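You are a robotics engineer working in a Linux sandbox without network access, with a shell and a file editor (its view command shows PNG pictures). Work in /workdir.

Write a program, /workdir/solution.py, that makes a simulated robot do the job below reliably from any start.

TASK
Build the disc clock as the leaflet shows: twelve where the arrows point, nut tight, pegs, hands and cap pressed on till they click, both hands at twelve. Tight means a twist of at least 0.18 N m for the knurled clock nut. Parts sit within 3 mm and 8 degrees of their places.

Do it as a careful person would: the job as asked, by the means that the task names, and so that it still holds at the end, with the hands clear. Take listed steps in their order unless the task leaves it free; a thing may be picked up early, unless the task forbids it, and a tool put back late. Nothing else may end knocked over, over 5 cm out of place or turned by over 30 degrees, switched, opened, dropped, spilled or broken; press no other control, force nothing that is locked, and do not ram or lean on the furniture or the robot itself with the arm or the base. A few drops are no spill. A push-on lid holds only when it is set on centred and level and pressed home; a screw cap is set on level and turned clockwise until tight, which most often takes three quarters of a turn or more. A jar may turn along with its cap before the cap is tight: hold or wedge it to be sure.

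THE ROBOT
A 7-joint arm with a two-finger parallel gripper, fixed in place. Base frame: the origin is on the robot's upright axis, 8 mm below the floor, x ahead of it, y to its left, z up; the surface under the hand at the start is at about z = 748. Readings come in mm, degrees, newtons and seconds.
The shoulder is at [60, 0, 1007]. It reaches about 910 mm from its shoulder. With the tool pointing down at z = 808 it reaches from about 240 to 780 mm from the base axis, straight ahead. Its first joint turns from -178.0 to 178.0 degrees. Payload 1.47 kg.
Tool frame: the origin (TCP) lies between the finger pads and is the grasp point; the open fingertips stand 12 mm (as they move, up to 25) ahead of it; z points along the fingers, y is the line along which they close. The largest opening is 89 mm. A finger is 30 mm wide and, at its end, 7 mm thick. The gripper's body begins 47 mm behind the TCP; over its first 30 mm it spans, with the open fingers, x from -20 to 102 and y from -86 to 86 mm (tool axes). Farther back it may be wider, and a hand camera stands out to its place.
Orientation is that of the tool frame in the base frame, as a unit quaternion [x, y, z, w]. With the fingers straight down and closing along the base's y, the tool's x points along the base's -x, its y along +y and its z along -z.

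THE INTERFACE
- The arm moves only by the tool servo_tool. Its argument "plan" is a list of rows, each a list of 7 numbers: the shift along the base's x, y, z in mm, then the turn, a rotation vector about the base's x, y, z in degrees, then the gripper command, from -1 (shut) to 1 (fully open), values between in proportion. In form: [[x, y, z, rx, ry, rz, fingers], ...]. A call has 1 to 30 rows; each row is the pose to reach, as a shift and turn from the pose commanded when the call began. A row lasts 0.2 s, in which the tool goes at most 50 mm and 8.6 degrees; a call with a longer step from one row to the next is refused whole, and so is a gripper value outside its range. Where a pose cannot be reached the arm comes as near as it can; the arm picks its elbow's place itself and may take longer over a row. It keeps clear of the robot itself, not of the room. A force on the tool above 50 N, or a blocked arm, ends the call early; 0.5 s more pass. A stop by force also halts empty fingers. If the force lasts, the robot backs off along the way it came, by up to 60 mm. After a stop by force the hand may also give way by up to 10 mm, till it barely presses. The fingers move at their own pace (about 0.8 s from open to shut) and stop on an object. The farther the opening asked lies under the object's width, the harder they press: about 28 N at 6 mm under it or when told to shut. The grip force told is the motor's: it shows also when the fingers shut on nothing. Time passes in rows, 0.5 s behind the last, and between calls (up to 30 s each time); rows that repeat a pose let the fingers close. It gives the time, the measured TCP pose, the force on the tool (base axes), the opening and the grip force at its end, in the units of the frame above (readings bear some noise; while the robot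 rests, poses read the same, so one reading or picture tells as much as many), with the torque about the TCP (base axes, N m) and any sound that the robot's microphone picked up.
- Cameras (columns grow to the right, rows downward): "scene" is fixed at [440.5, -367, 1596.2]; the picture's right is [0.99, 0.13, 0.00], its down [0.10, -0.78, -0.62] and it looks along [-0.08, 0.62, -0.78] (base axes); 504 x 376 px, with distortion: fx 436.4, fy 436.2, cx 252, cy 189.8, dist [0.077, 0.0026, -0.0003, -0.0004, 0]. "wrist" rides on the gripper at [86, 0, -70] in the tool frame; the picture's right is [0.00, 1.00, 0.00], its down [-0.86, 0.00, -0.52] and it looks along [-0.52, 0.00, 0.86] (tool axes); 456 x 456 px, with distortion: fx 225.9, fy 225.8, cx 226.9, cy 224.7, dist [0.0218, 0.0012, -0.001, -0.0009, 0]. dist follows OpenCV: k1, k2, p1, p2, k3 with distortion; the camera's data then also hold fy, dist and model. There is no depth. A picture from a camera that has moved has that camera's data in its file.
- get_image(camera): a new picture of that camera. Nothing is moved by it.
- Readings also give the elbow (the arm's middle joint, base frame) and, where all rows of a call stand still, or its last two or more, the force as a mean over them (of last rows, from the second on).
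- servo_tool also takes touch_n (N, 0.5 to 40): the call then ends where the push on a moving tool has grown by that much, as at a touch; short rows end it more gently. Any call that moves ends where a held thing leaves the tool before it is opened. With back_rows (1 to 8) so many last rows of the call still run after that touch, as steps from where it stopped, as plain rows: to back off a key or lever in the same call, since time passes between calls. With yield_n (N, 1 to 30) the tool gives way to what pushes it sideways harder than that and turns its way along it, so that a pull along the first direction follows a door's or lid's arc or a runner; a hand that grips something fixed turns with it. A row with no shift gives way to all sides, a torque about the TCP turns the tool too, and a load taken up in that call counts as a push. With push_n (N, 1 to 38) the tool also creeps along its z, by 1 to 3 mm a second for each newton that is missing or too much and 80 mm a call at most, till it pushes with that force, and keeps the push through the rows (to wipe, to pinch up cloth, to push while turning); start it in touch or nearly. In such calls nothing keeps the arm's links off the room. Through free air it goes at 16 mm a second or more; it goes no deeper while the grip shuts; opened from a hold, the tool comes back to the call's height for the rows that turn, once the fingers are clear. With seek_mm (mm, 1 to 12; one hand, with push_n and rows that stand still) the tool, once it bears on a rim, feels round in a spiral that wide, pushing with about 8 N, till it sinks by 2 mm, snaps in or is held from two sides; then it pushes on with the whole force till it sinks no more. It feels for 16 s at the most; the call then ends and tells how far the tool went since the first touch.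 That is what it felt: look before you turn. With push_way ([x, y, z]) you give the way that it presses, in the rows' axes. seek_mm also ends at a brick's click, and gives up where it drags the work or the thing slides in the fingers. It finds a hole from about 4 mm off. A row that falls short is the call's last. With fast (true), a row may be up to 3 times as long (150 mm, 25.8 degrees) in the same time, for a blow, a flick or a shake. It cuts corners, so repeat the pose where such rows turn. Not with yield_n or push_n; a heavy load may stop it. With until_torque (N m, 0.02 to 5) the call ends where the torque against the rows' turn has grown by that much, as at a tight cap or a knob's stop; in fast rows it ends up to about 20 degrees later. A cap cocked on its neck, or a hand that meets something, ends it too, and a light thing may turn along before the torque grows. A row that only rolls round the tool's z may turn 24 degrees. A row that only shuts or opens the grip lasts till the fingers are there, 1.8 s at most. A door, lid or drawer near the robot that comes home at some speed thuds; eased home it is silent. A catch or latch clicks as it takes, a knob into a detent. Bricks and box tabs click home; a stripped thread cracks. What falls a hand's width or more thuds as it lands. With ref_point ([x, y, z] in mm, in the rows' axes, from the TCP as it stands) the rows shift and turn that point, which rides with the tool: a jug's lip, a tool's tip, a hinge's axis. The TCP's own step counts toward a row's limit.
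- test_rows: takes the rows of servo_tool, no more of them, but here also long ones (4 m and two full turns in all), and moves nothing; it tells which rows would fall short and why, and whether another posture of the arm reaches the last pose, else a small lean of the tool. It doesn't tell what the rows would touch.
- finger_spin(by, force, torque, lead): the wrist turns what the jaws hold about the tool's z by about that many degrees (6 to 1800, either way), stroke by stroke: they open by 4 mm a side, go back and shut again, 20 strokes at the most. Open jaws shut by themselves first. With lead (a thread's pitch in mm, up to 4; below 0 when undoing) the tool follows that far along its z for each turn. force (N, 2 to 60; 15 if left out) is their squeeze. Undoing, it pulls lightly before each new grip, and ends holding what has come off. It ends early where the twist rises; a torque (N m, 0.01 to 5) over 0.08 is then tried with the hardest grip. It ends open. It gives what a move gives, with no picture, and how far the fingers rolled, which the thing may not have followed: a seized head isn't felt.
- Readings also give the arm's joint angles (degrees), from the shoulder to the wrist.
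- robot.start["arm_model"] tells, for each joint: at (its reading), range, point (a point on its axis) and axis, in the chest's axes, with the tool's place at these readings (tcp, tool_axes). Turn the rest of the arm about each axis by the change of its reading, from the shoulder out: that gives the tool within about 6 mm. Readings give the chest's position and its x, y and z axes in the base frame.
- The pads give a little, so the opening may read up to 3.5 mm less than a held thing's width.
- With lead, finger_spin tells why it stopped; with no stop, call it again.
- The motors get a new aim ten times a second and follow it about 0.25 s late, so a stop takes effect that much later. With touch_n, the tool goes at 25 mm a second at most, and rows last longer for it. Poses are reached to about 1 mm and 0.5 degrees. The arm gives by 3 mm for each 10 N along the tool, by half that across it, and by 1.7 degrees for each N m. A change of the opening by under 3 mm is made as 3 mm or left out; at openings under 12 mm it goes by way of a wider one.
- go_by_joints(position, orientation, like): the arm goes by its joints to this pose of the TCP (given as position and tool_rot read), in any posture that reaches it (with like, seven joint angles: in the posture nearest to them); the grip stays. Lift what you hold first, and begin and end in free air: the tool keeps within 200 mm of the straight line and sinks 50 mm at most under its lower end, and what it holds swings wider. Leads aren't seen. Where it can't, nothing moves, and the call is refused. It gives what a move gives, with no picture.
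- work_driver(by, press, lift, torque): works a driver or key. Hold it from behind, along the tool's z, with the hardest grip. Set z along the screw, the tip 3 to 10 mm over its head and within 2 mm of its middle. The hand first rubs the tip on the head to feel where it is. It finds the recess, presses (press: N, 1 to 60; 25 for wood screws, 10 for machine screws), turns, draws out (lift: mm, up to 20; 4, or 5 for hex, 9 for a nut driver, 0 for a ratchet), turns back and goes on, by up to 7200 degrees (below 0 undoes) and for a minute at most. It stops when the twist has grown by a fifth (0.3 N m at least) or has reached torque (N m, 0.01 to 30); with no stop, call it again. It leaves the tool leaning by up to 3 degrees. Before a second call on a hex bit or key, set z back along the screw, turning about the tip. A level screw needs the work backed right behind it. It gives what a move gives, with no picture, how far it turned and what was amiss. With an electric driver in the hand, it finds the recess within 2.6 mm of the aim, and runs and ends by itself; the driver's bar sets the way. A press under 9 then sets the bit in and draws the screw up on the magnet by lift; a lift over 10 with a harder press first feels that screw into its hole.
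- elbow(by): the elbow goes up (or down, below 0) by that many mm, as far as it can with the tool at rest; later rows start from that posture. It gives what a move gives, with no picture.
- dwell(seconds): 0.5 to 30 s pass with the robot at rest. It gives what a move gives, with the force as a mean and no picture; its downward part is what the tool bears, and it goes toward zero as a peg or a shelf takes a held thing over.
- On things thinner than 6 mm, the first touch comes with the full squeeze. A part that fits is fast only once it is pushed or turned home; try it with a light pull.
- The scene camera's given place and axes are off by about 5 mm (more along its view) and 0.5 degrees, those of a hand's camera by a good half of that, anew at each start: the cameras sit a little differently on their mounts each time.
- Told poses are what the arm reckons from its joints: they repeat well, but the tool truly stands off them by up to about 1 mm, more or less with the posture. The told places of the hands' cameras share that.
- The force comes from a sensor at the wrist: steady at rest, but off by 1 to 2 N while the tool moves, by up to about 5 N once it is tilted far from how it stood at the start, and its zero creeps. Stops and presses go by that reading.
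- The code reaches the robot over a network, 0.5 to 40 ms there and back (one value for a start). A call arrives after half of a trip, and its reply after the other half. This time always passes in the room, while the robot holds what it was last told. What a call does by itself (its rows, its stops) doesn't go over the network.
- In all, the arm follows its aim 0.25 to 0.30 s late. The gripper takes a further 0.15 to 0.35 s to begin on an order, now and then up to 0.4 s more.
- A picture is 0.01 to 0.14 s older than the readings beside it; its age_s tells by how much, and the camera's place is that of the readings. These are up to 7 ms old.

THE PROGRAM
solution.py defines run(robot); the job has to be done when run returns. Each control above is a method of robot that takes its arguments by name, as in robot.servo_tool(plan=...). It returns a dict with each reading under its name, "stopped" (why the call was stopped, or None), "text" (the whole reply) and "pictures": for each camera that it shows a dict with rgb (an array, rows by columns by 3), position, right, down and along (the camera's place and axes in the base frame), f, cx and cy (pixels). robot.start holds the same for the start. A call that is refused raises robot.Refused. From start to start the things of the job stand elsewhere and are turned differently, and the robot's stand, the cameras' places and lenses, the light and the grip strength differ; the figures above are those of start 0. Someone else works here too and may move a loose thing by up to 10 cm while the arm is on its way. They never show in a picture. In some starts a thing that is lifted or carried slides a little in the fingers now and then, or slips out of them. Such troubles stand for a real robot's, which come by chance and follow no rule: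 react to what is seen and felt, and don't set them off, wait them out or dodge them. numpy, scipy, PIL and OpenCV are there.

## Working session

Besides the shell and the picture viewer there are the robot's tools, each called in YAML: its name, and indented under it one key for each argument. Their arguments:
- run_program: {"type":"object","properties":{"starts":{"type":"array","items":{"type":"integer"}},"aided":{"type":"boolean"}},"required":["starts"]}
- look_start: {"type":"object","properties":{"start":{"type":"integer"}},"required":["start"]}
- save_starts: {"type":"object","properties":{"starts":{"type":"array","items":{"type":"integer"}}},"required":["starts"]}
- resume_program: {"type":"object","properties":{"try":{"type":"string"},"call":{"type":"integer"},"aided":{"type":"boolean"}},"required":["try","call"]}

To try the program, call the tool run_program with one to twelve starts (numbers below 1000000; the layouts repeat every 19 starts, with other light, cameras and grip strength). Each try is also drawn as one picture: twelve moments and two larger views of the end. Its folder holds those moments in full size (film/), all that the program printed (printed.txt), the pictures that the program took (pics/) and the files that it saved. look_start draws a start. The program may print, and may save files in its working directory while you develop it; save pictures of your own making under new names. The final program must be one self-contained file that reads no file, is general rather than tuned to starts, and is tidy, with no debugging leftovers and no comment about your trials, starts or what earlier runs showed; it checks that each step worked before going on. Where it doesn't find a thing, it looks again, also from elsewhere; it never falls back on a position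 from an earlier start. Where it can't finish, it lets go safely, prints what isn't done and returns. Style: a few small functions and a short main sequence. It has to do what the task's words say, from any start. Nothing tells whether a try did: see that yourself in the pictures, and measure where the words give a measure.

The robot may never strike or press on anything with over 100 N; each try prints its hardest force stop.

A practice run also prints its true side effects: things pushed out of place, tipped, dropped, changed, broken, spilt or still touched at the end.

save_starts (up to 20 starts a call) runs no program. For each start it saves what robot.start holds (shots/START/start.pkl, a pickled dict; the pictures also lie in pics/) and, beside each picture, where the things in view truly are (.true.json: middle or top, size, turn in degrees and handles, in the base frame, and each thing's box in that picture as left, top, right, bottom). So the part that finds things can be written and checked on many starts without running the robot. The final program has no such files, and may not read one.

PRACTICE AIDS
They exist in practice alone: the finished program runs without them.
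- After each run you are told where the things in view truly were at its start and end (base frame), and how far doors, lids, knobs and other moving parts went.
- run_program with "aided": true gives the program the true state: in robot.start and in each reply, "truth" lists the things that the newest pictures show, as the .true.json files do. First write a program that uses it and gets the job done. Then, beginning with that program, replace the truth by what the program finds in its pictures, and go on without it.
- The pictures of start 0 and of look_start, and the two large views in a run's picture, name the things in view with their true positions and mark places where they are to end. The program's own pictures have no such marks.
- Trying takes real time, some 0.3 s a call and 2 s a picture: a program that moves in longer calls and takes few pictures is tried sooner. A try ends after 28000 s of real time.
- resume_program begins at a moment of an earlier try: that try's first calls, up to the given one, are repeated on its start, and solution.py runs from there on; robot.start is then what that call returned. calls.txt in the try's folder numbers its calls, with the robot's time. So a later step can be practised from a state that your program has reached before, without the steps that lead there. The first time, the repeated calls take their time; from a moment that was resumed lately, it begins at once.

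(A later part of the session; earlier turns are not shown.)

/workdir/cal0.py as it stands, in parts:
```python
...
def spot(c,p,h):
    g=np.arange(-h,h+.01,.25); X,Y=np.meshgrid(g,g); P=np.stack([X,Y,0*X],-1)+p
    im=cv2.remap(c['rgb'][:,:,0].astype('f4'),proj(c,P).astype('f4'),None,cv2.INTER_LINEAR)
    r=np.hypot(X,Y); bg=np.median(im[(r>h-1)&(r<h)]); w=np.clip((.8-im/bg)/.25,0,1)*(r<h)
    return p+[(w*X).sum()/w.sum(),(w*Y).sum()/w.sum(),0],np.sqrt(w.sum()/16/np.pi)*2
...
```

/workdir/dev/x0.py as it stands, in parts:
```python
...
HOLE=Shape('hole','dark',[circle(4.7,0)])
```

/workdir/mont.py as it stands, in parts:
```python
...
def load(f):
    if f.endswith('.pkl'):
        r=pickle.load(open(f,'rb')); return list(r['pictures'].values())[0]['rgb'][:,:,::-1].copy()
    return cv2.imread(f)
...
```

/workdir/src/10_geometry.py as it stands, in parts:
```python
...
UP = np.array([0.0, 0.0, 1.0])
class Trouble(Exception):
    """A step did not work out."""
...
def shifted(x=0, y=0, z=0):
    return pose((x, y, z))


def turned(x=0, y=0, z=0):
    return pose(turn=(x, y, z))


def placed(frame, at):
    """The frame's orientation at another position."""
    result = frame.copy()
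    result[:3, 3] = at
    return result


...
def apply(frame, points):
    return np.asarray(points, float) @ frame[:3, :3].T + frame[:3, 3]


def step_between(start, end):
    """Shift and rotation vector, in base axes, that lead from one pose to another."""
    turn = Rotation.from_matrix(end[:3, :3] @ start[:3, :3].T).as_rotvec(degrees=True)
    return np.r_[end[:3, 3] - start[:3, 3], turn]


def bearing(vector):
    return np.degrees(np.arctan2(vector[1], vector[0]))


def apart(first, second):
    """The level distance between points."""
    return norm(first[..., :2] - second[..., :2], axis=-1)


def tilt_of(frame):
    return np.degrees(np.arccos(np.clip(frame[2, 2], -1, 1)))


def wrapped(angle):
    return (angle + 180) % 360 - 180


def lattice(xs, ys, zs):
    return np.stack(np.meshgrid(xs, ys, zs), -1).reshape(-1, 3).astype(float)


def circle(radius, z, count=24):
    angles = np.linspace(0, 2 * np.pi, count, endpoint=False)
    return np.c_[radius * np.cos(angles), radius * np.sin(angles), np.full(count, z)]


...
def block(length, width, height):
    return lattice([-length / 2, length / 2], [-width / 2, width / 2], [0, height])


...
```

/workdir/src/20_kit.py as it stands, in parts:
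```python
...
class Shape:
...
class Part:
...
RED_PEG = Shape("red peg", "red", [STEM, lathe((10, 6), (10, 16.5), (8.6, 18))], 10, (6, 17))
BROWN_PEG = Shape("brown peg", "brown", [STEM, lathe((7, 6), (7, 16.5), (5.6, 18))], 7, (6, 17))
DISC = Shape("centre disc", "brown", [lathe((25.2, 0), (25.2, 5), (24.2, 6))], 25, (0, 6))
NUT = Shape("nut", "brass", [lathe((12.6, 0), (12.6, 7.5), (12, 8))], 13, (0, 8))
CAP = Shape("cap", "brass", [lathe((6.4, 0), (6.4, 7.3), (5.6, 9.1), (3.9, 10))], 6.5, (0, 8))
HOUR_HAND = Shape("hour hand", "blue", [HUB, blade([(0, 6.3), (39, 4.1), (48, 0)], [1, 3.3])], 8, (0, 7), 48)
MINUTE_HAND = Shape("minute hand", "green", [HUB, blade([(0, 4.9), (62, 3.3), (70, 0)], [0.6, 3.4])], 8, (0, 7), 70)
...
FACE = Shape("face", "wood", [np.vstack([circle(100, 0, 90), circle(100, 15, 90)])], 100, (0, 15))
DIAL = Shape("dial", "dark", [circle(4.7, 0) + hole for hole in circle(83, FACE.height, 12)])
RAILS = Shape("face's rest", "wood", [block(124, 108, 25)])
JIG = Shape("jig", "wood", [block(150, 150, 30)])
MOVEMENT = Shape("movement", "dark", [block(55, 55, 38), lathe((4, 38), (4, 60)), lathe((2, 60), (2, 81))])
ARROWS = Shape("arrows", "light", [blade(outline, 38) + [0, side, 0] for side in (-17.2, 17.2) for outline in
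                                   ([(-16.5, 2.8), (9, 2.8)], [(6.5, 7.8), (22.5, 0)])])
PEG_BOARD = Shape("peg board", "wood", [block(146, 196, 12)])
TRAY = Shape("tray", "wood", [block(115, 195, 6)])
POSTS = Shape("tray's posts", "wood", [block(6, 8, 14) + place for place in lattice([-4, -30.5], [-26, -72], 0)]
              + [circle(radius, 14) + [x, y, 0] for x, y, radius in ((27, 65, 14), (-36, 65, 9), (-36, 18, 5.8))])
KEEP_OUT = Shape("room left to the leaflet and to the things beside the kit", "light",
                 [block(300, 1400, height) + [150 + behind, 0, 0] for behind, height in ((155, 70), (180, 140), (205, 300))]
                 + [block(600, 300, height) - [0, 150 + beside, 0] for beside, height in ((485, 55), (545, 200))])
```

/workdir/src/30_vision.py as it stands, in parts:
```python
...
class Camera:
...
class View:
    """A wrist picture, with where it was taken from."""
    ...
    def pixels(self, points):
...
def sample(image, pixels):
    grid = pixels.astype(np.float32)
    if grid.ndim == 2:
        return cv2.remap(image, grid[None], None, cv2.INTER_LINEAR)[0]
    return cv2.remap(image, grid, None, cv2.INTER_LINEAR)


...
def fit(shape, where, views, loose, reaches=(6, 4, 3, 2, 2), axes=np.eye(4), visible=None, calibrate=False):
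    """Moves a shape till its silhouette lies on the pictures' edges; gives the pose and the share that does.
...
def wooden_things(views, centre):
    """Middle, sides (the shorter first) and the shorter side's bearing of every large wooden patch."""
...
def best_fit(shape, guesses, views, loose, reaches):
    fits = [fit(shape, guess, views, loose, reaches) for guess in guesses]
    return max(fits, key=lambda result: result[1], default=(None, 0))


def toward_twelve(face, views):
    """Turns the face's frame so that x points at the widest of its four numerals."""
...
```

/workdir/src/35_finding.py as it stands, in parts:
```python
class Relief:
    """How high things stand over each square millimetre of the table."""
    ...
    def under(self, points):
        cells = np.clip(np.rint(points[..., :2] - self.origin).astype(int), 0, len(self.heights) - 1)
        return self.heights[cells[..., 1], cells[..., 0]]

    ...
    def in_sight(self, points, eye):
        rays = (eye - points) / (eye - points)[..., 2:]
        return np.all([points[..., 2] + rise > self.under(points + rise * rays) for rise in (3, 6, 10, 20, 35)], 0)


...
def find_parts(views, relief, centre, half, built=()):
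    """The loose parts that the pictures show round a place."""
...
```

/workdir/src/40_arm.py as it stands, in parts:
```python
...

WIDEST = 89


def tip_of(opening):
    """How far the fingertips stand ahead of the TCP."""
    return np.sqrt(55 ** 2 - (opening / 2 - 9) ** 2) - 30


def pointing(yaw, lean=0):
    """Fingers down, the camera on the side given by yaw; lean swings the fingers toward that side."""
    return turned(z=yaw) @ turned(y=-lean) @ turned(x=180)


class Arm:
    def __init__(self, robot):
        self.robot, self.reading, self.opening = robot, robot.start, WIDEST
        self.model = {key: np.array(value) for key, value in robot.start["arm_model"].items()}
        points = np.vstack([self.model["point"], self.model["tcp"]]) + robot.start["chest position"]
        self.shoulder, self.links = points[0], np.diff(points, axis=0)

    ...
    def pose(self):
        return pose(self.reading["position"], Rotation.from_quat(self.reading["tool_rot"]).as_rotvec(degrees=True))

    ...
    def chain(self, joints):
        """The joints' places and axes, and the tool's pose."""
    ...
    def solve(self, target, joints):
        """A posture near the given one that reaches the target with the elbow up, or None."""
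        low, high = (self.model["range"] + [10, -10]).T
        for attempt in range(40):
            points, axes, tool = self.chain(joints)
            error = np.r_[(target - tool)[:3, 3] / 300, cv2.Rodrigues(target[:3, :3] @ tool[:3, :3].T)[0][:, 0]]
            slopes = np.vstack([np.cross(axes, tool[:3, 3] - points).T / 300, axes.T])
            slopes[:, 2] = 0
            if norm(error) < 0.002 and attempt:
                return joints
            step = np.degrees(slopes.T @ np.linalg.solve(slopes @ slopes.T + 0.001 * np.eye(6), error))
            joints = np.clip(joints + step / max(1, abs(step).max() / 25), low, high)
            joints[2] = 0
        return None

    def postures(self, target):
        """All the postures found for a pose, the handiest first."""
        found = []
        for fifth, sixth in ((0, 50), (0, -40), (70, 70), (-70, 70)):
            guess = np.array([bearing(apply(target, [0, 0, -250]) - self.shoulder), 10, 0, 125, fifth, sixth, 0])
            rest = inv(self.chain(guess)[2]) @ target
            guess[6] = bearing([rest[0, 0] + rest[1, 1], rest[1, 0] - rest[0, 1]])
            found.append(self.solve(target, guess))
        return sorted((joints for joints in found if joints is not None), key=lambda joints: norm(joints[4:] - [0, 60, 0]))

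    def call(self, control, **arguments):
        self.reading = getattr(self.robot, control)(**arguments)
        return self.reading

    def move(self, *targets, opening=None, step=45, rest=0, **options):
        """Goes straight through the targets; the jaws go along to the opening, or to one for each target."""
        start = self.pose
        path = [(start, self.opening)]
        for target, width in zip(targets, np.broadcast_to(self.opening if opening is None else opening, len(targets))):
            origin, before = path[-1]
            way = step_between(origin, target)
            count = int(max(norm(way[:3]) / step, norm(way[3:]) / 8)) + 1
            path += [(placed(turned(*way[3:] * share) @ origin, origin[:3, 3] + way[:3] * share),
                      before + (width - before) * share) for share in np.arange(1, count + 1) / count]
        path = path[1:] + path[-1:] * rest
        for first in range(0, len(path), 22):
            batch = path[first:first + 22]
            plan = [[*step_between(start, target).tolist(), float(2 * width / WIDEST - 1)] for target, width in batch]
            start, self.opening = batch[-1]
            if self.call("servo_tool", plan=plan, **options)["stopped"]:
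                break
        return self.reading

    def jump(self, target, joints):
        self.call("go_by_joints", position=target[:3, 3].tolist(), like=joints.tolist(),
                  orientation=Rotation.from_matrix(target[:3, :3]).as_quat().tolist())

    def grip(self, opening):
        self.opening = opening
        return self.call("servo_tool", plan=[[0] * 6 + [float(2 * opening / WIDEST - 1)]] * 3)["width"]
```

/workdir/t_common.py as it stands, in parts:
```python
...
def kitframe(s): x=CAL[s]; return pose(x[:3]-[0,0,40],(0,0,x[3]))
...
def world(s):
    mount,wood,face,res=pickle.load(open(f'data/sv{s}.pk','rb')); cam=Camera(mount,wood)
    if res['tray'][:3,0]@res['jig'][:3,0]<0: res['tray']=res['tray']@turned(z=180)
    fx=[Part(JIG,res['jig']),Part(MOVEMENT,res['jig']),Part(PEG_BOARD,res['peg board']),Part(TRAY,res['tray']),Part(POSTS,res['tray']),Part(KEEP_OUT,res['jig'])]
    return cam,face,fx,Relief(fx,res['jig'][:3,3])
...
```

```bash
cd /workdir; python - <<'E'
import pickle
m=pickle.load(open('shots/3/start.pkl','rb'))['arm_model']; print(m['range'])
s=open('src/40_arm.py').read()
a=s.index('    def postures'); b=s.index('    def call')
s=s[:a]+'''    def posture(self, target):
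        """A handy posture that reaches the target, or None."""
        found = []
        for fifth, sixth in ((0, 50), (70, 70), (-70, 70))[:1 if tilt_of(target) > 150 else 3]:
            guess = np.array([self.outward(apply(target, [0, 0, -250])), 10, 0, 125, fifth, sixth, 0])
            rest = inv(self.chain(guess)[2]) @ target
            guess[6] = bearing([rest[0, 0] + rest[1, 1], rest[1, 0] - rest[0, 1]])
            found.append(self.solve(target, guess))
        return min((joints for joints in found if joints is not None),
                   key=lambda joints: norm(joints[4:] - [0, 60, 0]), default=None)

    def outward(self, point):
        return bearing(point - self.shoulder)

'''+s[b:]
s=s.replace('(self.model["range"] + [10, -10]).T','(self.model["range"] + np.outer([10, 10, 10, 10, 10, 10, 22], [1, -1])).T')
a=s.index('    def call')
s=s[:a]+'''    def call(self, control, **arguments):
        self.reading = getattr(self.robot, control)(**arguments)
        self.clicks += "heard: snap" in self.reading["text"]
        return self.reading["stopped"]

    def move(self, *targets, opening=None, step=40, rest=0, **options):
        """Goes straight through the targets, the jaws along to the opening (or one for each); tells why it stopped."""
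        start = self.pose
        path = [(start, self.opening)]
        for target, width in zip(targets, np.broadcast_to(self.opening if opening is None else opening, len(targets))):
            origin, before = path[-1]
            way = step_between(origin, target)
            count = int(max(norm(way[:3]) / step, norm(way[3:]) / 7)) + 1
            path += [(pose(way[:3] * share) @ spun(origin, *way[3:] * share), before + (width - before) * share)
                     for share in np.arange(1, count + 1) / count]
        plan = np.array([[*step_between(start, target), 2 * width / WIDEST - 1] for target, width in path[1:] + path[-1:] * rest])
        plan[:, :6] = np.round(plan[:, :6] / AIM_STEPS) * AIM_STEPS
        self.opening, stopped = path[-1][1], None
        while len(plan) and not stopped:
            stopped = self.call("servo_tool", plan=plan[:30].tolist(), **options)
            plan = plan[30:] - np.r_[plan[:30][-1, :6], 0]
        return stopped

    def jump(self, target, joints):
        return self.call("go_by_joints", position=target[:3, 3].tolist(), like=joints.tolist(),
                         orientation=Rotation.from_matrix(target[:3, :3]).as_quat().tolist())

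    def grip(self, opening):
        self.move(self.pose, opening=opening, rest=2)
        return self.reading["width"]

    def push(self, *forces):
        """Presses straight down with each force in turn till something clicks, then eases off."""
        clicks = self.clicks
        for force in (*forces, 1):
            if self.clicks == clicks or force == 1:
                self.move(self.pose, rest=6, push_n=force, push_way=[0, 0, -1], yield_n=1)


'''
s=s.replace("WIDEST = 89\n","WIDEST = 89\nAIM_STEPS = np.array([1, 1, 1, 0.5, 0.5, 0.5])      # the arm takes its aim in such steps\n")
s=s.replace("self.robot, self.reading, self.opening = robot, robot.start, WIDEST","self.robot, self.reading, self.opening, self.clicks = robot, robot.start, WIDEST, 0")
open('src/40_arm.py','w').write(s)
E
cat > src/50_bench.py <<'E'
@lru_cache(maxsize=None)
def gripper(inner, outer, margin):
    """Points on the gripper, a margin off its sides, while the jaws go between two openings."""
    tip, near, far, points = tip_of(inner), inner / 2, outer / 2, []
    for back, front, inside, outside, low, high, pitch in (
            (-15, 15, near, far + 7, tip - 12, tip, 2), (-15, 15, near, far + 13, tip - 39, tip - 12, 3.5),
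            (-16, 16, near, far + 32, tip - 55, tip - 39, 6), (-16, 16, 0, min(far + 50, 88), -80, tip - 55, 8),
            (-24, 24, 0, 52, -77, -47, 8), (-38, 38, 0, 52, -150, -77, 12), (-57, -33, 0, 18, -122, -81, 8),
            (25, 107, 0, 15, -102, -60, 8), (-44, 44, 0, 56, -380, -150, 20)):
        least, most = np.array([[back - margin, inside, low], [front + margin, outside + margin, high]])
        box = lattice(*[np.linspace(start, end, int((end - start) / pitch) + 2) for start, end in zip(least, most)])
        skin = box[((box == least) | (box == most)).any(1)]
        points += [skin, skin * [1, -1, 1]]
    return np.vstack(points)


def viewpoint(point, attitude, distance, slant):
    """The tool pose from which the camera sees the point so far off, at that slant to the fingers."""
    sight = distance * np.array([-np.sin(np.radians(slant)), 0, np.cos(np.radians(slant))])
    return placed(attitude, point) @ pose(-sight - [86, 0, -70])


class Bench:
    """The arm, and what is known of the things round it."""

    def __init__(self, robot):
        self.arm, self.camera = Arm(robot), Camera(np.eye(4), np.array([0.13, 0.25]))
        self.jig = pose(self.arm.shoulder + [340, 50, -260])    # the middle of the reach, until the jig is found
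        self.fixtures, self.loose, self.built = [], [], []
        self.face = self.held = None                            # a held part's pose is in the tool frame

    def relief(self, without=()):
        things = [self.face, *self.fixtures, *self.loose, *self.built]
        return Relief([thing for thing in things if thing and thing not in without], self.jig[:3, 3])

    def reaches(self, tool):
        return self.arm.posture(tool) is not None

    def travel(self, target, opening=None):
        """Goes to a pose by the lowest way that passes over everything."""
        arm, relief, posture = self.arm, self.relief(), self.arm.posture(target)
        if posture is None:
            raise Trouble("a pose is out of reach")
        body = gripper(*sorted(round(width) for width in (arm.reading["width"], opening or arm.reading["width"])), 10)
        if self.held:
            body = np.vstack([body, apply(self.held.pose, self.held.shape.points)])
        ends = [[(lift, arm.solve(shifted(z=lift) @ end, joints)) for lift in (0, 25, 50, 80, 120, 170)]
                for end, joints in ((arm.pose, arm.joints), (target, posture))]
        for (rise, first), (fall, last) in sorted(product(*ends), key=lambda pair: pair[0][0] + pair[1][0]):
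            if first is not None and last is not None and all(
                    relief.gap(apply(arm.chain(joints)[2], body)) > 10 for joints in np.linspace(first, last, 40)):
                break
        else:
            raise Trouble("there is no free way")
        if rise:
            self.expect_free(arm.move(shifted(z=rise) @ arm.pose, step=20))
        if opening is not None and opening != arm.opening:
            arm.grip(opening)
        self.expect_free(arm.jump(shifted(z=fall) @ target, last))
        if fall:
            self.expect_free(arm.move(target, step=20, rest=2))

    def expect_free(self, stopped):
        if self.held and (self.arm.reading["width"] < 1.5 or "left the tool" in (stopped or "")):
            name, self.held = self.held.shape.name, None
            raise Trouble(f"the {name} slipped out")
        if stopped and "left the tool" not in stopped:
            raise Trouble(stopped)

    def look(self):
        """A picture from where the hand is, with the fingers blanked out."""
        half, tip = self.arm.reading["width"] / 2, tip_of(self.arm.reading["width"])
        finger = np.vstack([lattice([-16, 16], [half, half + 7], tip), lattice([-16, 16], [half, half + 45], -45)])
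        hidden = [finger, finger * [1, -1, 1], lattice([-20, 24], [-60, 60], [-47, -70])]
        picture = self.arm.robot.get_image(camera="wrist")["pictures"]["wrist"]
        return View(self.camera, picture, [apply(self.arm.pose, piece) for piece in hidden])

    def look_from(self, tools):
        views = []
        for tool in tools:
            self.travel(tool, WIDEST)
            views.append(self.look())
        return views

    def vantage(self, relief, point, side, sights):
        """The first free pose in reach that shows the point from that side of the arm, or None."""
        outward = self.arm.outward(point)
        for (distance, slant), lean in product(sights, (0, 12, 24)):
            tool = viewpoint(point, pointing(outward, lean) @ turned(z=-side), distance, slant)
            if (relief.gap(apply(tool, gripper(WIDEST, WIDEST, 10))) > 13
                    and relief.in_sight(point, apply(tool, [86, 0, -70])) and self.reaches(tool)):
                return tool
        return None

    def look_round(self, point, sights=((160, 42), (190, 38), (230, 30))):
        """Close pictures of a point from three sides."""
        relief = self.relief()
        point = np.r_[point[:2], np.clip(relief.under(point), point[2], point[2] + 12)]
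        tools = {side: self.vantage(relief, point, side, sights) for side in range(-140, 141, 20)}
        sides = [side for side, tool in tools.items() if tool is not None]
        if len(sides) < 3:
            raise Trouble("a place cannot be seen")
        trio = max(combinations(sides, 3), key=lambda trio: min(np.diff([*trio, trio[0] + 360]).min(), 100)
                   - sum(abs(side) / 100 + tools[side][2, 3] / 5 for side in trio))
        return self.look_from([tools[side] for side in trio[::-1 if self.arm.joints[6] < 0 else 1]])

    def take_stock(self, views, centre, half):
        """Replaces what was known of the loose parts round a place by what the pictures show."""
        found = find_parts(views, self.relief(self.loose), centre, half, self.built)
        found = [part for part in found if part.match > 0.5]
        self.loose = found + [part for part in self.loose if apart(part.middle, centre) > half - 5
                              and all(apart(part.middle, other.middle) > 8 for other in found)]

    def scan(self, wide=False):
        """Looks over the table for loose parts."""
        relief = self.relief()
        spots = lattice([-150, -20, 110], range(-440, 300, 145), 0) if wide else lattice([-110, 70], [0, -190, -380], 0)
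        spots = [np.r_[spot[:2], relief.under(spot)] for spot in apply(self.jig, spots)]
        tools = [self.vantage(relief, spot, 0, [(230, 15), (260, 25)]) for spot in spots]
        self.take_stock(self.look_from([tool for tool in tools if tool is not None]), np.mean(spots, 0), 520 if wide else 380)

    def examine(self, part):
        """Takes a close look at a loose part and its neighbours; gives the part as it is now."""
        self.take_stock(self.look_round(apply(part.pose, part.shape.middle + [part.shape.length / 4, 0, 0])), part.middle, 45)
        found = [other for other in self.loose if other.shape is part.shape and apart(other.middle, part.middle) < 22]
        if not found:
            raise Trouble(f"the {part.shape.name} is not where it was")
        return min(found, key=lambda other: apart(other.middle, part.middle))


# ---------------------------------------------------------------- finding the kit

def find_face(bench, views):
    """Finds the face, and from its ring of holes the camera's true seat and the colour of the wood."""
    guesses = [best_fit(DIAL, [pose(middle, (0, 0, yaw)) for yaw in (0, 10, 20)], [view], [20, 20, 30, 0, 0, 10], (8, 6, 4, 3, 2))
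               for middle, sides, _, view in wooden_things(views, bench.jig[:3, 3] + 20 * UP) if abs(sides - 205).max() < 30]
    face, match = max(guesses, key=lambda guess: guess[1], default=(None, 0))
    if match < 0.3:
        raise Trouble("the face is not in sight")
    middle, outward = apply(face, FACE.height * UP), bench.arm.outward(face[:3, 3])
    close = bench.look_from(filter(bench.reaches, [
        viewpoint(middle, pointing(outward + side, lean), 215, 20)
        for side, lean in ((-120, 0), (-40, 0), (40, 0), (120, 0), (90, 30), (0, -15), (0, 40))]))
    face, match = fit(DIAL, face, close + views, [20, 20, 30, 0, 0, 10], (12, 10, 8, 5, 3, 2, 2), calibrate=True)
    if match < 0.6:
        raise Trouble("the pictures of the face do not agree")
    patch = apply(face, lattice(range(-60, 61, 3), range(-60, 61, 3), FACE.height))
    bench.camera.wood = np.median([np.median(sample(view.chroma, view.pixels(patch)), 0) for view in close], 0)
    for view in views:
        view.maps.clear()
    return toward_twelve(face, close)


def find_fixtures(bench, views, table):
    """Finds jig, peg board and tray, and turns the jig's frame the way its arrows point."""
    things = list(wooden_things(views, np.r_[bench.jig[:2, 3], table + 12]))
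    for shape in (JIG, PEG_BOARD, TRAY):
        guesses = [pose([*middle[:2], table], (0, 0, yaw)) for middle, sides, yaw, _ in things
                   if abs(sides - np.ptp(shape.corners, axis=0)[:2]).max() < 28]
        where, match = best_fit(shape, guesses, views, [20, 20, 0, 0, 0, 10], (8, 5, 3, 2))
        if match < 0.3:
            raise Trouble(f"the {shape.name} is not in sight")
        bench.fixtures.append(Part(shape, where))
    jig, board, tray = bench.fixtures
    bench.jig = jig.pose
    bench.fixtures.append(Part(MOVEMENT, jig.pose))
    close = bench.look_from([viewpoint(apply(part.pose, 30 * UP), pointing(bench.arm.outward(part.middle) + side, lean), 200, 22)
                             for part, side, lean in ((jig, -80, 0), (jig, 80, 0), (board, 0, 12), (tray, 0, 24))])
    for part in (jig, board, tray):
        part.pose, _ = fit(part.shape, part.pose, close, [5, 5, 2, 0, 0, 3])
    arrows, match = best_fit(ARROWS, [jig.pose @ turned(z=yaw) for yaw in (0, 90, 180, 270)], close[:2], [3, 3, 3, 0, 0, 2], (5, 3, 2, 2))
    if match < 0.4:
        raise Trouble("the arrows cannot be made out")
    bench.jig = placed(arrows, [*jig.pose[:2, 3], table])
    posts = tray.pose @ turned(z=180 * (tray.pose[:, 0] @ arrows[:, 0] < 0))
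    bench.fixtures += [Part(POSTS, posts), Part(KEEP_OUT, bench.jig), Part(RAILS, bench.face.pose @ shifted(z=-RAILS.height))]


def survey(bench, attempt):
    bench.fixtures, bench.face, bench.camera.mount = [], None, np.eye(4)
    views = bench.look_from([pose(bench.arm.shoulder, (0, 0, yaw + 12 * attempt * (-1) ** attempt)) @ shifted(360, 0, 125)
                             @ pointing(0, 25) for yaw in (-25, 15, 55)])
    bench.face = Part(FACE, find_face(bench, views))
    find_fixtures(bench, views, bench.face.pose[2, 3] - RAILS.height)
    bench.scan()


E
cat > src/60_grasp.py <<'E'
# ---------------------------------------------------------------- taking and setting down

HOVER = 32


@dataclass
class Grasp:
    tool: np.ndarray
    width: int
    opening: int
    score: float


def best_grasp(part, relief, yaw, lean, exact):
    """The best grip with the tool turned that way. An exact one leaves the part's foot free."""
    shape, tool = part.shape, placed(pointing(yaw, lean), part.middle)
    across = apply(inv(tool) @ part.pose, shape.corners)[:, 1]
    width = round(np.ptp(across))
    tip, span = tip_of(width), 0 if exact else 0.8 * shape.length
    tool = tool @ shifted(0, (across.max() + across.min()) / 2, -tip)
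    sides, rises = np.arange(-15 - span, 15.1 + span, 1.5), np.arange(-7, 14, 0.5)
    shifts = apply(turned(z=yaw), lattice(sides, 0, rises)).reshape(len(sides), -1, 3)
    line = np.linspace([0, 0, 2], [span, 0, 2], 20) if span else np.outer(np.linspace(*shape.band, 12), UP)
    line = apply(inv(tool), apply(part.pose, line) - shifts[:, :, None])
    hold = np.clip(np.minimum(15 - abs(line[..., 0]), tip - line[..., 2]) / 4, 0, 1).mean(2) * (3 if span else 1)
    if exact:
        pads = apply(inv(part.pose), apply(tool, lattice([-15, 15], 0, tip)) + shifts[:, :, None])
        hold *= pads[..., 2].min(2) > shape.band[0] + 0.9
    options = []
    for slack, margin, merit in ((12, 4, 0.45), (8, 2.5, 0.3), (5, 1.2, 0)):
        body = apply(tool, gripper(width if exact else width // 3, width + slack, margin))
        gaps = np.array([[relief.gap(body + shift)] for shift in shifts[:, 0]]) + rises - rises[0]
        scores = np.where((gaps > 0.9) & (hold > 0.3), hold + merit - abs(sides[:, None]) / 150 - abs(lean) / 100, -np.inf)
        options.append(Grasp(pose(shifts.reshape(-1, 3)[scores.argmax()]) @ tool, width, width + slack, scores.max()))
    return max(options, key=lambda grasp: grasp.score)


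def grasps(bench, part, exact, leans):
    """The free grips on a part that the arm reaches, the best first."""
    relief, found, tilted = bench.relief([part]), [], np.sin(np.radians(tilt_of(part.pose)))
    heading = bearing(part.pose[:, 0 if part.shape.length else 2])
    any_way = not part.shape.length and not (exact and tilted > 0.02)
    for turn, lean in product(range(0, 360, 15 if any_way else 180), {sign * lean for lean in leans for sign in (1, -1)}):
        grasp = best_grasp(part, relief, heading + turn, lean, exact)
        grasp.score -= 0.5 * tilted * abs(np.sin(np.radians(2 * turn)))
        grasp.score -= abs(wrapped(heading + turn - bench.arm.outward(part.middle))) / 2000
        found.append(grasp)
    return (grasp for grasp in sorted(found, key=lambda grasp: -grasp.score)
            if grasp.score > -np.inf and bench.reaches(shifted(z=HOVER + 25) @ grasp.tool))


def way_down(bench, relief, part, grasp, places, any_yaw=True, drop=0):
    """The first of the places, turned as suits the arm, where the gripped part can be let go, or None."""
    def awkwardness(place):
        tool = place @ grip
        wrist = apart(apply(tool, -300 * UP), bench.arm.shoulder)
        return abs(wrist - 430) / 200 - tool[:3, 0] @ turned(z=bench.arm.outward(tool[:3, 3]))[:3, 0]

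    grip, body = inv(part.pose) @ grasp.tool, gripper(grasp.width, grasp.width + 7, 1.5)
    for place in places:
        for option in sorted((spun(place, 0, 0, yaw) for yaw in range(0, 360 if any_yaw else 1, 5)), key=awkwardness):
            gap = relief.gap(apply(option @ grip, body))
            option = shifted(z=np.clip(1 - gap, 0, drop)) @ option
            if gap > -drop and all(bench.reaches(shifted(z=lift) @ option @ grip) for lift in (0, 60)):
                return option
    return None


def pick(bench, part, grasp):
    arm = bench.arm
    bench.travel(shifted(z=HOVER) @ grasp.tool, WIDEST)
    seen, match = fit(part.shape, part.pose, [bench.look()], [3, 3, 0, 0, 0, 5], visible=bench.relief([part]).in_sight)
    if match < 0.3 or apart(apply(seen, part.shape.middle), part.middle) > 2.5:
        raise Trouble(f"the {part.shape.name} has moved")
    arm.grip(grasp.opening)
    if arm.move(grasp.tool, step=4, rest=1, touch_n=5) and arm.pose[2, 3] > grasp.tool[2, 3] + 2:
        raise Trouble(f"the fingers met something beside the {part.shape.name}")
    if arm.grip(0) < 2:
        arm.grip(grasp.opening)
        raise Trouble(f"the fingers missed the {part.shape.name}")
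    held = inv(arm.pose) @ part.pose
    held[1, 3] = (inv(grasp.tool) @ part.pose)[1, 3]
    bench.held = Part(part.shape, held)
    bench.loose.remove(part)


def let_go(bench):
    """Opens the fingers a little; gives the part as it then stands."""
    part = Part(bench.held.shape, bench.arm.pose @ bench.held.pose)
    bench.arm.grip(min(round(bench.arm.reading["width"]) + 8, WIDEST))
    bench.held = None
    bench.loose.append(part)
    return part


def set_down(bench, place):
    tool = place @ inv(bench.held.pose)
    bench.travel(shifted(z=12) @ tool)
    bench.arm.move(shifted(z=-3) @ tool, step=1, touch_n=3)
    bench.expect_free(None)
    return let_go(bench)


def free_spots(bench, part, reserved=()):
    """Places on the table with room all round, those near the part first."""
    relief = Relief([*reserved, bench.face, *bench.fixtures, *bench.loose], bench.jig[:3, 3])
    spots = apply(bench.jig, lattice(range(-110, 111, 10), range(-430, 250, 10), 0))
    relief.heights = cv2.distanceTransform(np.uint8(relief.heights < relief.table + 1), cv2.DIST_L2, 5)
    merit = (np.minimum(relief.under(spots), 50 + part.shape.length) - apart(spots, part.middle) / 50
             - np.maximum(apart(spots, bench.arm.shoulder) - 580, 0) / 3)
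    return spots[np.argsort(-merit)[:24:4]]


def standing_places(bench):
    """Places on the face, which is high enough for the hand to lie level beside it."""
    sides = sorted(range(0, 360, 15), key=lambda side: abs(wrapped(side - FREE_SIDE)))[:14]
    places = [bench.face.pose @ turned(z=side) @ shifted(radius, 0, FACE.height) for radius in (64, 92) for side in sides
              if radius < 70 or side % 30]
    relief = bench.relief()
    return [place for place in places if relief.gap(apply(place, circle(12, 1))) > 0]


def rearrange(bench, part, upright=True, reserved=()):
    """Stands a peg or cap on its foot if one move does that; else brings the part to where there is room."""
    relief, tilt = bench.relief([part]), tilt_of(part.pose)
    spots = free_spots(bench, part, reserved)
    if upright and part.shape.radius <= 10 and not part.shape.length and 1 < tilt < 105:
        for grasp in grasps(bench, part, True, (0, 4, 8, 15, 25)):
            place = way_down(bench, relief, part, grasp, standing_places(bench))
            if place is not None:
                pick(bench, part, grasp)
                return set_down(bench, place)
    for leans, turns in [((20, 30, 40), range(-90, 91, 10))] * (tilt >= 105) + [((0, 12, 25), [0])]:
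        for grasp in grasps(bench, part, False, leans):
            for attitude in [spun(part.pose, *grasp.tool[:3, 1] * turn) for turn in turns]:
                if len(turns) == 1 or abs(tilt_of(attitude) - 95) < 10:
                    foot = np.r_[apply(attitude, part.shape.middle)[:2], apply(attitude, part.shape.corners)[:, 2].min()]
                    place = way_down(bench, relief, part, grasp, [pose(spot - foot) @ attitude for spot in spots], drop=9)
                    if place is not None:
                        pick(bench, part, grasp)
                        return set_down(bench, place)
    raise Trouble(f"the {part.shape.name} cannot be taken where it lies")


E
cat > src/70_steps.py <<'E'
# ---------------------------------------------------------------- the face

FREE_SIDE = 130     # from twelve, anticlockwise: where the hand has room to lie level


def scoop(face, tilt, depth, opening, lift):
    """The tool pose with the lower finger so deep under the face's rim, and the rim raised by lift."""
    return (face @ turned(z=FREE_SIDE) @ shifted(FACE.radius, 0, lift) @ turned(y=-90 - tilt)
            @ shifted(opening / 2, 0, depth - tip_of(opening)) @ turned(z=-90))


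def measure_face(bench):
    views = bench.look_round(apply(bench.face.pose, FACE.height * UP + [0, 12, 0]), [(200, 25), (240, 25)])
    face, match = fit(DIAL, bench.face.pose, views, [10, 10, 8, 3, 3, 5], (12, 8, 5, 3, 2, 2))
    if match < 0.5:
        raise Trouble("the face is not where it was")
    bench.face.pose = toward_twelve(face, views)
    return bench.face.pose


def clear_the_way(bench):
    """Moves the parts aside that the face would cover or the level hand would touch."""
    lane = apply(turned(z=FREE_SIDE) @ shifted(200), block(220, 100, 1))
    reserved = [Part(Shape("room for the face", "wood", [circle(126, 5), lane + 5 * UP]), placed(frame, [*frame[:2, 3], bench.jig[2, 3]]))
                for frame in (bench.jig, bench.face.pose)]
    room = Relief(reserved, bench.jig[:3, 3])
    for _ in range(12):
        in_the_way = [part for part in bench.loose if room.under(part.middle) > room.table + 1]
        if not in_the_way:
            return
        rearrange(bench, bench.examine(in_the_way[0]), False, reserved)


def lift_face(bench):
    """Slides a finger under the face's rim, levels the hand and shuts it; gives the face's pose in the hand."""
    arm, face = bench.arm, bench.face.pose
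    outward = (face @ turned(z=FREE_SIDE))[:3, 0]
    bench.travel(pose(45 * outward) @ scoop(face, 31, 23, 34, -1.5), 34)
    bench.expect_free(arm.move(scoop(face, 31, 23, 34, -1.5), step=8, rest=2))
    arm.move(scoop(face, 30, 23, 34, 4), pose(-3 * outward) @ scoop(face, 10, 23, 20, 29), opening=[34, 20], step=4, rest=2)
    if abs(arm.grip(0) - FACE.height) > 4:
        raise Trouble("the fingers missed the face")
    arm.move(scoop(face, 0, 23, 15, 70), step=10, rest=2)
    return inv(scoop(face, 0, 23, 15, 0)) @ face


def lower_face(bench, held, seat):
    """Brings the face over the spindle, lets it tip onto the jig and draws the finger out from under it."""
    arm = bench.arm
    for height in (64, 58):
        seen, match = fit(FACE, arm.pose @ held, [bench.look()], [8, 8, 1, 1, 1, 0], (12, 8, 5, 3, 2))
        held = inv(arm.pose) @ seen
        arm.move(shifted(z=height) @ seat @ inv(held), step=20, rest=3)
    arm.move(shifted(z=22) @ seat @ inv(held), step=2, rest=2, touch_n=4)
    lift, depth = (inv(seat) @ arm.pose @ held)[2, 3], FACE.radius - norm(apply(inv(held), 25 * UP)[:2])
    if lift > 35:
        raise Trouble("the face does not go over the spindle")
    arm.move(scoop(seat, 3, depth, 20, lift), opening=20, rest=3)
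    arm.move(scoop(seat, 13, depth, 26, 13), opening=26, step=2, rest=1)
    away = pose(50 * (seat @ turned(z=FREE_SIDE))[:3, 0]) @ arm.pose
    while arm.move(away, step=4) and "left the tool" in arm.reading["stopped"]:
        pass
    bench.face.pose = seat


def mount_face(bench, attempt):
    seat = bench.jig @ shifted(z=JIG.height)
    clear_the_way(bench)
    measure_face(bench)
    lower_face(bench, lift_face(bench), seat)
    error = abs(step_between(seat, measure_face(bench)))
    if (error > [4, 4, 2.5, 1.5, 1.5, 6]).any():
        raise Trouble("the face does not sit on the movement")


# ---------------------------------------------------------------- the small parts

SEARCH = sorted(product(range(-2, 3), repeat=2), key=norm)[:21]


@dataclass
class Step:
    shape: Shape
    height: float       # of the seated part's foot over the face
    entry: float        # how far over its seat the part first meets the hole or the spindle
    started: float      # how near to its seat it has to be before it is let go
    force: float        # with which it is pushed there
    hour: int = 0       # of a peg


def seat_of(bench, step):
    if step.hour:
        return bench.face.pose @ turned(z=-30 * step.hour) @ shifted(83, 0, FACE.height + step.height)
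    axis = next((part for part in bench.built if part.shape is NUT), bench.face).middle
    return placed(bench.jig, [*axis[:2], bench.face.pose[2, 3] + FACE.height + step.height])


def measure_spindle(bench):
    """The movement has some play in its jig, so its axis is found anew: by the nut once that is on."""
    nut = next((part for part in bench.built if part.shape is NUT), None)
    if nut:
        nut.pose, _ = fit(NUT, nut.pose, bench.look_round(nut.middle + 25 * UP), [3, 3, 1, 0, 0, 0], visible=bench.relief([nut]).in_sight)


def choose(bench, shape, seat):
    """The loose part of that kind to take next: one on the face, then those that lie, then the nearest."""
    for wide in (False, True, None):
        parts = [part for part in bench.loose if part.shape is shape]
        if parts:
            return min(parts, key=lambda part: (apart(part.middle, bench.face.middle) > FACE.radius,
                                                tilt_of(part.pose) < 15, apart(part.middle, seat[:3, 3])))
        if wide is not None:
            bench.scan(wide)
    raise Trouble(f"no {shape.name} is to be seen")


def insert(bench, step, seat):
    """Starts the held part on its way into the hole or down the spindle, and lets it go."""
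    arm, held = bench.arm, bench.held
    bench.travel(shifted(z=step.entry + 20) @ seat @ inv(held.pose))
    view = bench.look()
    if step.hour:
        hole, match = fit(HOLE, shifted(z=step.entry) @ seat, [view], [3, 3, 0, 0, 0, 0], (8, 5, 3, 2))
        seat = shifted(z=-step.entry) @ hole
    seen, match = fit(held.shape, arm.pose @ held.pose, [view], [2, 0.1, 0.1, 0, 0, 2], (8, 5, 3, 2), axes=arm.pose)
    clicks, height = arm.clicks, step.entry + 4
    for x, y in SEARCH:
        aim = shifted(x, y) @ seat @ inv(held.pose)
        bench.expect_free(arm.move(shifted(z=height) @ aim, step=6, rest=1))
        arm.move(shifted(z=step.started - 1) @ aim, step=1.5, rest=1, touch_n=3)
        arm.push(step.force)
        bench.expect_free(None)
        height = (arm.pose @ held.pose)[2, 3] - seat[2, 3]
        if height < step.started or arm.clicks > clicks:
            return let_go(bench)
        height += 4
        arm.move(shifted(z=4) @ arm.pose)
    raise Trouble(f"the {held.shape.name} does not go on")


def tighten(bench, nut, seat):
    arm = bench.arm
    tool = placed(pointing(arm.outward(nut.middle)), [*nut.middle[:2], seat[2, 3] + tip_of(26) + 3.5])
    for _ in range(5):
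        bench.travel(shifted(z=8) @ tool, 36)
        arm.move(tool, step=4)
        arm.call("finger_spin", by=900, force=15, torque=0.25, lead=0.75)
        if "torque asked" in arm.reading["text"]:
            return
    raise Trouble("the nut does not get tight")


def press(bench, part, seat):
    """Presses a part home with the fingertips, which stand astride the spindle where that sticks out."""
    arm, clicks = bench.arm, bench.arm.clicks
    opening = 7 if part.shape.length else 0
    top = apply(part.pose, part.shape.height * UP)
    tool = placed(pointing(bearing(arm.pose[:, 0])), top + tip_of(opening) * UP)
    bench.travel(shifted(z=6) @ tool, opening)
    arm.move(shifted(z=-3) @ tool, step=2, touch_n=3)
    arm.push(16, 23, 30, 38)
    if arm.clicks == clicks:
        raise Trouble(f"the {part.shape.name} did not click")


def mount(bench, attempt, step):
    seat, clicks = seat_of(bench, step), bench.arm.clicks
    if not step.hour:
        measure_spindle(bench)
        seat = seat_of(bench, step)
    part = bench.examine(choose(bench, step.shape, seat))
    for _ in range(5):
        if apart(part.pose[:3, 3], seat[:3, 3]) < 2.5 and part.pose[2, 3] < seat[2, 3] + step.started + 1:
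            break
        relief, place = bench.relief([part]), None
        if tilt_of(part.pose) < 15:
            part.pose = pose(part.middle - part.shape.middle, (0, 0, bearing(part.pose[:, 0])))
            for grasp in grasps(bench, part, True, (0, 6, 12)):
                place = way_down(bench, relief, part, grasp, [shifted(z=1) @ seat], not step.shape.length)
                if place is not None:
                    break
        if place is None:
            part = bench.examine(rearrange(bench, part))
        else:
            pick(bench, part, grasp)
            part = insert(bench, step, shifted(z=-1) @ place)
            break
    else:
        raise Trouble(f"the {step.shape.name} cannot be set upright")
    if step.shape is NUT:
        tighten(bench, part, seat)
    elif step.shape is not DISC and bench.arm.clicks == clicks:
        press(bench, part, seat)
    bench.loose.remove(part)
    bench.built.append(Part(step.shape, seat))
    if step.shape in (DISC, NUT):
        measure_face(bench)


STEPS = ([Step(DISC, 0, 35, 2, 4), Step(NUT, 6, 29, 6, 3)]
         + [Step(RED_PEG, -6, 6, 4.4, 11, hour) for hour in (12, 3, 6, 9)]
         + [Step(BROWN_PEG, -6, 6, 4.4, 11, hour) for hour in (1, 2, 11, 4, 10, 5, 7, 8)]
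         + [Step(HOUR_HAND, 15, 20, 5.5, 10), Step(MINUTE_HAND, 22.5, 12.5, 7, 10), Step(CAP, 30, 5, 3, 10)])


def persist(action, bench, *arguments, tries=6):
    for attempt in range(tries):
        try:
            return action(bench, attempt, *arguments)
        except Trouble:
            if bench.held:
                part = Part(bench.held.shape, bench.arm.pose @ bench.held.pose)
                foot = np.r_[part.middle[:2], apply(part.pose, part.shape.corners)[:, 2].min()]
                set_down(bench, pose(free_spots(bench, part)[0] - foot) @ part.pose)
            if attempt == tries - 1:
                raise


def build(bench):
    persist(survey, bench, tries=3)
    persist(mount_face, bench, tries=2)
    for step in STEPS:
        persist(mount, bench, step)
    bench.look_round(bench.face.middle + 45 * UP, [(200, 25), (240, 25)])


def run(robot):
    bench = Bench(robot)
    try:
        build(bench)
    except Trouble as trouble:
        print("Not done:", trouble)
E
sed -i 's/^RAILS = /HOLE = Shape("hole", "dark", [circle(4.7, 0)])\nRAILS = /' src/20_kit.py
```

```text
[[-175.0, 175.0], [-116.0, 118.0], [-175.0, 175.0], [-3.0, 181.0], [-175.0, 175.0], [-95.0, 178.0], [-175.0, 175.0]]
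```

```bash
cd /workdir; cat > t_plan.py <<'E'
exec(open('t_common.py').read())
class Fake: pass
class Done(Exception): pass
def pick(bench,part,grasp): global G; G=grasp
def set_down(bench,place): raise Done(place)
def gd(part,g):
    h=inv(g.tool)@part.pose; m=apply(h,part.shape.middle); return f'[sc{g.score:.2f} o{g.opening-g.width} lean{180-tilt_of(g.tool):.0f} x{m[0]:.0f} d{tip_of(g.width)-m[2]:.1f}]'
for s in map(int,sys.argv[1:]):
    r=Fake(); r.start=pickle.load(open(f'shots/{s}/start.pkl','rb')); b=Bench(r); K=inv(kitframe(s))
    cam,face,fx,rel=world(s); b.camera=cam; b.jig=fx[0].pose; b.fixtures=fx+[Part(RAILS,face@shifted(z=-25))]; b.face=Part(FACE,face)
    b.take_stock(views(cam,s,'zone'),fx[2].pose[:3,3],330); print('==',s,len(b.loose))
    b.face=Part(FACE,b.jig@shifted(z=30.7)); t00=time.time()
    for step in STEPS:
        t0=time.time(); seat=seat_of(b,step); part=choose(b,step.shape,seat); relief=b.relief([part]); place=None
        o=f'{part.shape.name} {apply(K,part.middle).round().astype(int)} t{tilt_of(part.pose):.0f} '
        sides=[sd for sd in range(-140,141,20) if b.vantage(b.relief(),np.r_[part.middle[:2],b.relief().under(part.middle)],sd,((160,42),(190,38),(230,30))) is not None]
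        if tilt_of(part.pose)<15:
            part.pose = pose(part.middle - part.shape.middle, (0, 0, bearing(part.pose[:, 0])))
            for g in grasps(b,part,True,(0,6,12)):
                place=way_down(b,relief,part,g,[shifted(z=1)@seat],not step.shape.length)
                if place is not None: break
        if place is None:
            try: rearrange(b,part)
            except Done as d:
                p=d.args[0]; T=p@inv(part.pose)@G.tool
                print('  ',o,gd(part,G),'->',(K@p)[:3,3].round().astype(int),f't{tilt_of(p):.0f}',b.arm.posture(T).round().astype(int)[3:],f'{time.time()-t0:.0f}s',len(sides))
            except Trouble as e: print('  ',o,'TROUBLE',e)
        elif g.score<.75 or len(sides)<9: print('  ',o,gd(part,g),'direct',len(sides))
        b.loose.remove(part); b.built.append(Part(step.shape,seat))
    print(f'{time.time()-t00:.0f}s')
E
timeout 500 python t_plan.py 3 14 >/tmp/a & timeout 500 python t_plan.py 18 11 > /tmp/b; wait; cat /tmp/a /tmp/b
```

```text
== 3 17
== 18 17
   centre disc [437 112  16] t0  [sc0.68 o12 lean6 x10 d1.6] direct 15Traceback (most recent call last):
  File "/workdir/t_plan.py", line 23, in <module>
    try: rearrange(b,part)
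         ~~~~~~~~~^^^^^^^^
  File "src/60_grasp.py", line 133, in rearrange
    for leans, turns in [((20, 30, 40), range(-90, 91, 10))] * (tilt >= 105) + [((0, 12, 25), [0])]:
                        ~~~~~~~~~~~~~~~~~~~~~~~~~~~~~~~~~~~~~^~~~~~~~~~~~~~~
TypeError: can't multiply sequence by non-int of type 'numpy.bool'
Traceback (most recent call last):
  File "/workdir/t_plan.py", line 23, in <module>
    try: rearrange(b,part)
         ~~~~~~~~~^^^^^^^^
  File "src/60_grasp.py", line 133, in rearrange
    for leans, turns in [((20, 30, 40), range(-90, 91, 10))] * (tilt >= 105) + [((0, 12, 25), [0])]:
                        ~~~~~~~~~~~~~~~~~~~~~~~~~~~~~~~~~~~~~^~~~~~~~~~~~~~~
TypeError: can't multiply sequence by non-int of type 'numpy.bool'
```

```bash
cd /workdir; sed -i 's/\* (tilt >= 105) +/* int(tilt >= 105) +/; s/abs(lean) \/ 100/abs(lean) \/ 60/' src/60_grasp.py
timeout 500 python t_plan.py 3 14 >/tmp/a & timeout 500 python t_plan.py 18 11 > /tmp/b; wait; cat /tmp/a /tmp/b
```

```text
== 3 17
   red peg [427  20  11] t90  [sc1.29 o12 lean0 x-3 d3.5] -> [ 145 -120   11] t90 [137   0  28   1] 12s 15
   brown peg [ 294 -123    7] t90  [sc1.44 o12 lean0 x-0 d6.0] -> [ 147 -120    8] t90 [138   0  27  -2] 9s 15
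   brown peg [ 245 -119    7] t90  [sc1.17 o12 lean0 x3 d5.5] -> [ 156 -104    8] t90 [138   0  27   5] 2s 15
   brown peg [ 366 -165    8] t90  [sc0.89 o12 lean4 x-11 d3.3] -> [287 -53  46] t0 [  96   68   98 -152] 7s 15
   brown peg [ 624 -114    8] t90  [sc1.41 o12 lean0 x-1 d6.5] -> [149 -98  15] t90 [135   0  29   2] 2s 15
   minute hand [572  62  18] t0  [sc0.57 o12 lean12 x-12 d1.5] direct 15
   cap [484  76  12] t90  [sc0.90 o12 lean0 x7 d4.5] -> [106  45   7] t90 [102   0  42   1] 2s 15
48s
== 14 17
   red peg [632  16   6] t180  [sc1.20 o12 lean0 x0 d5.0] -> [675 -99  18] t180 [108   0  39  -2] 41s 15
   brown peg [393 -52   8] t162  [sc0.32 o12 lean30 x-8 d1.6] -> [146 -99  17] t102 [129  -9  61  -9] 2s 15
   brown peg [ 349 -101    6] t90  [sc1.41 o12 lean0 x0 d4.5] -> [126 -93   7] t90 [157   0  21   2] 11s 15
   brown peg [ 502 -161    7] t90  [sc0.91 o12 lean0 x8 d6.0] -> [ 681 -119    7] t90 [109   0  38  -1] 2s 15
   brown peg [ 614 -103    7] t90  [sc0.10 o5 lean8 x-11 d1.5] -> [199  33  46] t0 [ 87 -52 106 151] 12s 15
   brown peg [695 -37   7] t90  [sc0.09 o5 lean8 x-11 d1.5] -> [199  33  46] t0 [ 87 -52 106 151] 9s 15
   hour hand [536  60  13] t30  [sc-0.08 o5 lean0 x47 d6.5] -> [ 113 -109    5] t30 [166   0  19   3] 1s 15
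91s
== 18 17
   centre disc [437 112  16] t0  [sc0.64 o12 lean6 x10 d1.6] direct 15
   red peg [384   3   9] t90  [sc1.41 o12 lean0 x0 d7.0] -> [147  98  16] t90 [ 107    0   40 -108] 2s 15
   red peg [556   7  11] t42  [sc0.63 o8 lean0 x-14 d3.5] -> [210 -45  47] t0 [ 136   53   56 -140] 1s 15
   red peg [595  17  11] t90  [sc1.31 o12 lean0 x0 d3.5] -> [655 -12  12] t90 [101   0  43  -1] 12s 15
   brown peg [ 367 -107    6] t90  [sc1.43 o12 lean0 x0 d4.0] -> [ 144 -101    9] t90 [151   0  23   1] 14s 15
   brown peg [ 323 -123    6] t90  [sc1.30 o12 lean0 x-0 d3.5] -> [ 144 -102    9] t90 [149   0  24   2] 2s 15
   brown peg [ 475 -176    7] t90  [sc1.43 o12 lean0 x0 d5.0] -> [654 -99   9] t90 [124   0  33   2] 13s 15
   brown peg [ 536 -186    7] t90  [sc1.44 o12 lean0 x-0 d5.0] -> [ 645 -105    9] t90 [123   0  33   1] 11s 15
   brown peg [ 592 -178    8] t90  [sc1.42 o12 lean0 x4 d6.0] -> [ 662 -120    9] t90 [124   0  32  -3] 3s 15
   hour hand [536  58  14] t38  [sc-0.25 o5 lean25 x-20 d9.1] -> [ 113 -109    7] t38 [ 146  115    2 -120] 1s 15
71s
== 11 17
   nut [445  59  17] t36  [sc0.86 o12 lean0 x-0 d1.5] -> [653 -89   8] t36 [102   0  43   1] 2s 15
   brown peg [368  21   7] t90  [sc0.94 o12 lean0 x-8 d5.5] -> [126 108   8] t90 [131   0  31 131] 2s 15
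   brown peg [ 434 -157    7] t90  [sc0.95 o8 lean0 x12 d6.0] -> [ 644 -107    8] t90 [110   0  39   3] 2s 15
   brown peg [ 483 -158    7] t90  [sc0.75 o8 lean0 x9 d6.0] -> [ 665 -101    8] t90 [105   0  41  -2] 2s 15
   brown peg [ 530 -157    8] t90  [sc0.68 o8 lean0 x12 d6.0] -> [ 666 -113    8] t90 [105   0  41  -4] 2s 15
   hour hand [540  85  10] t0  [sc0.96 o12 lean0 x26 d3.0] -> [ 116 -110    1] t0 [171   0  21 100] 1s 15
   cap [495  61  10] t0  [sc0.61 o8 lean0 x-12 d2.0] direct 15
27s
```

```bash
cd /workdir; cat > t1.py <<'E'
exec(open('t_common.py').read())
class Fake: pass
for s in (3,11,14,18,1):
    r=Fake(); r.start=pickle.load(open(f'shots/{s}/start.pkl','rb')); b=Bench(r); K=inv(kitframe(s)); cam,face,fx,rel=world(s); J=fx[0].pose; a=b.arm
    a.model['range'][6]=[-195,195]
    print(s,apply(K,a.shoulder).round())
    for az in (90,110,130,150,210,230,250,270):
        T=J@turned(z=az)@shifted(64+20,0,68)@pointing(180,90); o=[]
        for fifth,sixth in ((110,80),(-110,80),(60,-70),(-60,-70)):
            guess = np.array([a.outward(apply(T, [0, 0, -250])), 10, 0, 125, fifth, sixth, 0])
            rest = inv(a.chain(guess)[2]) @ T
            guess[6] = bearing([rest[0, 0] + rest[1, 1], rest[1, 0] - rest[0, 1]])
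            q=a.solve(T,guess)
            if q is not None: o.append((q.round().astype(int).tolist(),(a.chain(q)[0][4:,2]-J[2,3]).round().tolist()))
        print('  ',az,o)
E
python t1.py
```

```text
3 [ 141. -537.  275.]
   90 [([74, 61, 0, 84, -71, 103, 147], [132.0, 132.0, 68.0]), ([74, 61, 0, 84, -71, 103, 147], [132.0, 132.0, 68.0])]
   110 [([75, 47, 0, 113, -86, 92, 160], [139.0, 139.0, 68.0])]
   130 [([73, 38, 0, 134, -108, 88, 173], [144.0, 144.0, 68.0])]
   150 []
   210 [([3, 40, 0, 130, 102, 88, -170], [143.0, 143.0, 68.0])]
   230 [([1, 50, 0, 107, 82, 94, -157], [138.0, 138.0, 68.0])]
   250 [([3, 65, 0, 76, 68, 107, -144], [130.0, 130.0, 68.0]), ([3, 65, 0, 76, 68, 107, -144], [130.0, 130.0, 68.0])]
   270 []
11 [ 149. -367.  268.]
   90 [([35, 43, 0, 120, -59, 99, 165], [141.0, 141.0, 68.0])]
   110 []
   130 []
   150 []
   210 []
   230 [([-66, 40, 0, 127, 63, 96, -169], [142.0, 142.0, 68.0])]
   250 [([-59, 49, 0, 106, 52, 106, -161], [140.0, 140.0, 68.0])]
   270 [([-51, 61, 0, 81, 44, 119, -155], [137.0, 137.0, 68.0])]
14 [ 225. -425.  274.]
   90 [([77, 54, 0, 98, -56, 107, 157], [138.0, 138.0, 68.0])]
   110 [([83, 43, 0, 122, -68, 96, 166], [142.0, 142.0, 68.0]), ([83, 43, 0, 122, -68, 96, 166], [142.0, 142.0, 68.0])]
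   130 []
   150 []
   210 []
   230 [([-14, 38, 0, 134, 77, 92, -172], [143.0, 143.0, 68.0])]
   250 [([-9, 47, 0, 113, 63, 100, -162], [140.0, 140.0, 68.0])]
   270 [([-3, 59, 0, 87, 53, 112, -154], [136.0, 136.0, 68.0])]
18 [ 289. -447.  274.]
   90 [([90, 62, 0, 81, -54, 113, 151], [134.0, 134.0, 68.0])]
   110 [([96, 49, 0, 109, -64, 100, 160], [139.0, 139.0, 68.0]), ([96, 49, 0, 109, -64, 100, 160], [139.0, 139.0, 68.0])]
   130 [([100, 39, 0, 131, -79, 92, 170], [143.0, 143.0, 68.0])]
   150 []
   210 []
   230 []
   250 [([8, 44, 0, 119, 70, 96, -164], [141.0, 141.0, 68.0])]
   270 [([13, 56, 0, 95, 58, 107, -155], [137.0, 137.0, 68.0])]
1 [ 266. -411.  264.]
   90 [([48, 54, 0, 95, -52, 110, 156], [137.0, 137.0, 68.0])]
   110 [([55, 43, 0, 119, -63, 99, 164], [141.0, 141.0, 68.0])]
   130 []
   150 []
   210 []
   230 []
   250 [([-40, 41, 0, 122, 65, 97, -165], [141.0, 141.0, 68.0]), ([-40, 41, 0, 122, 65, 97, -165], [141.0, 141.0, 68.0])]
   270 [([-34, 52, 0, 99, 54, 108, -157], [138.0, 138.0, 68.0])]
```

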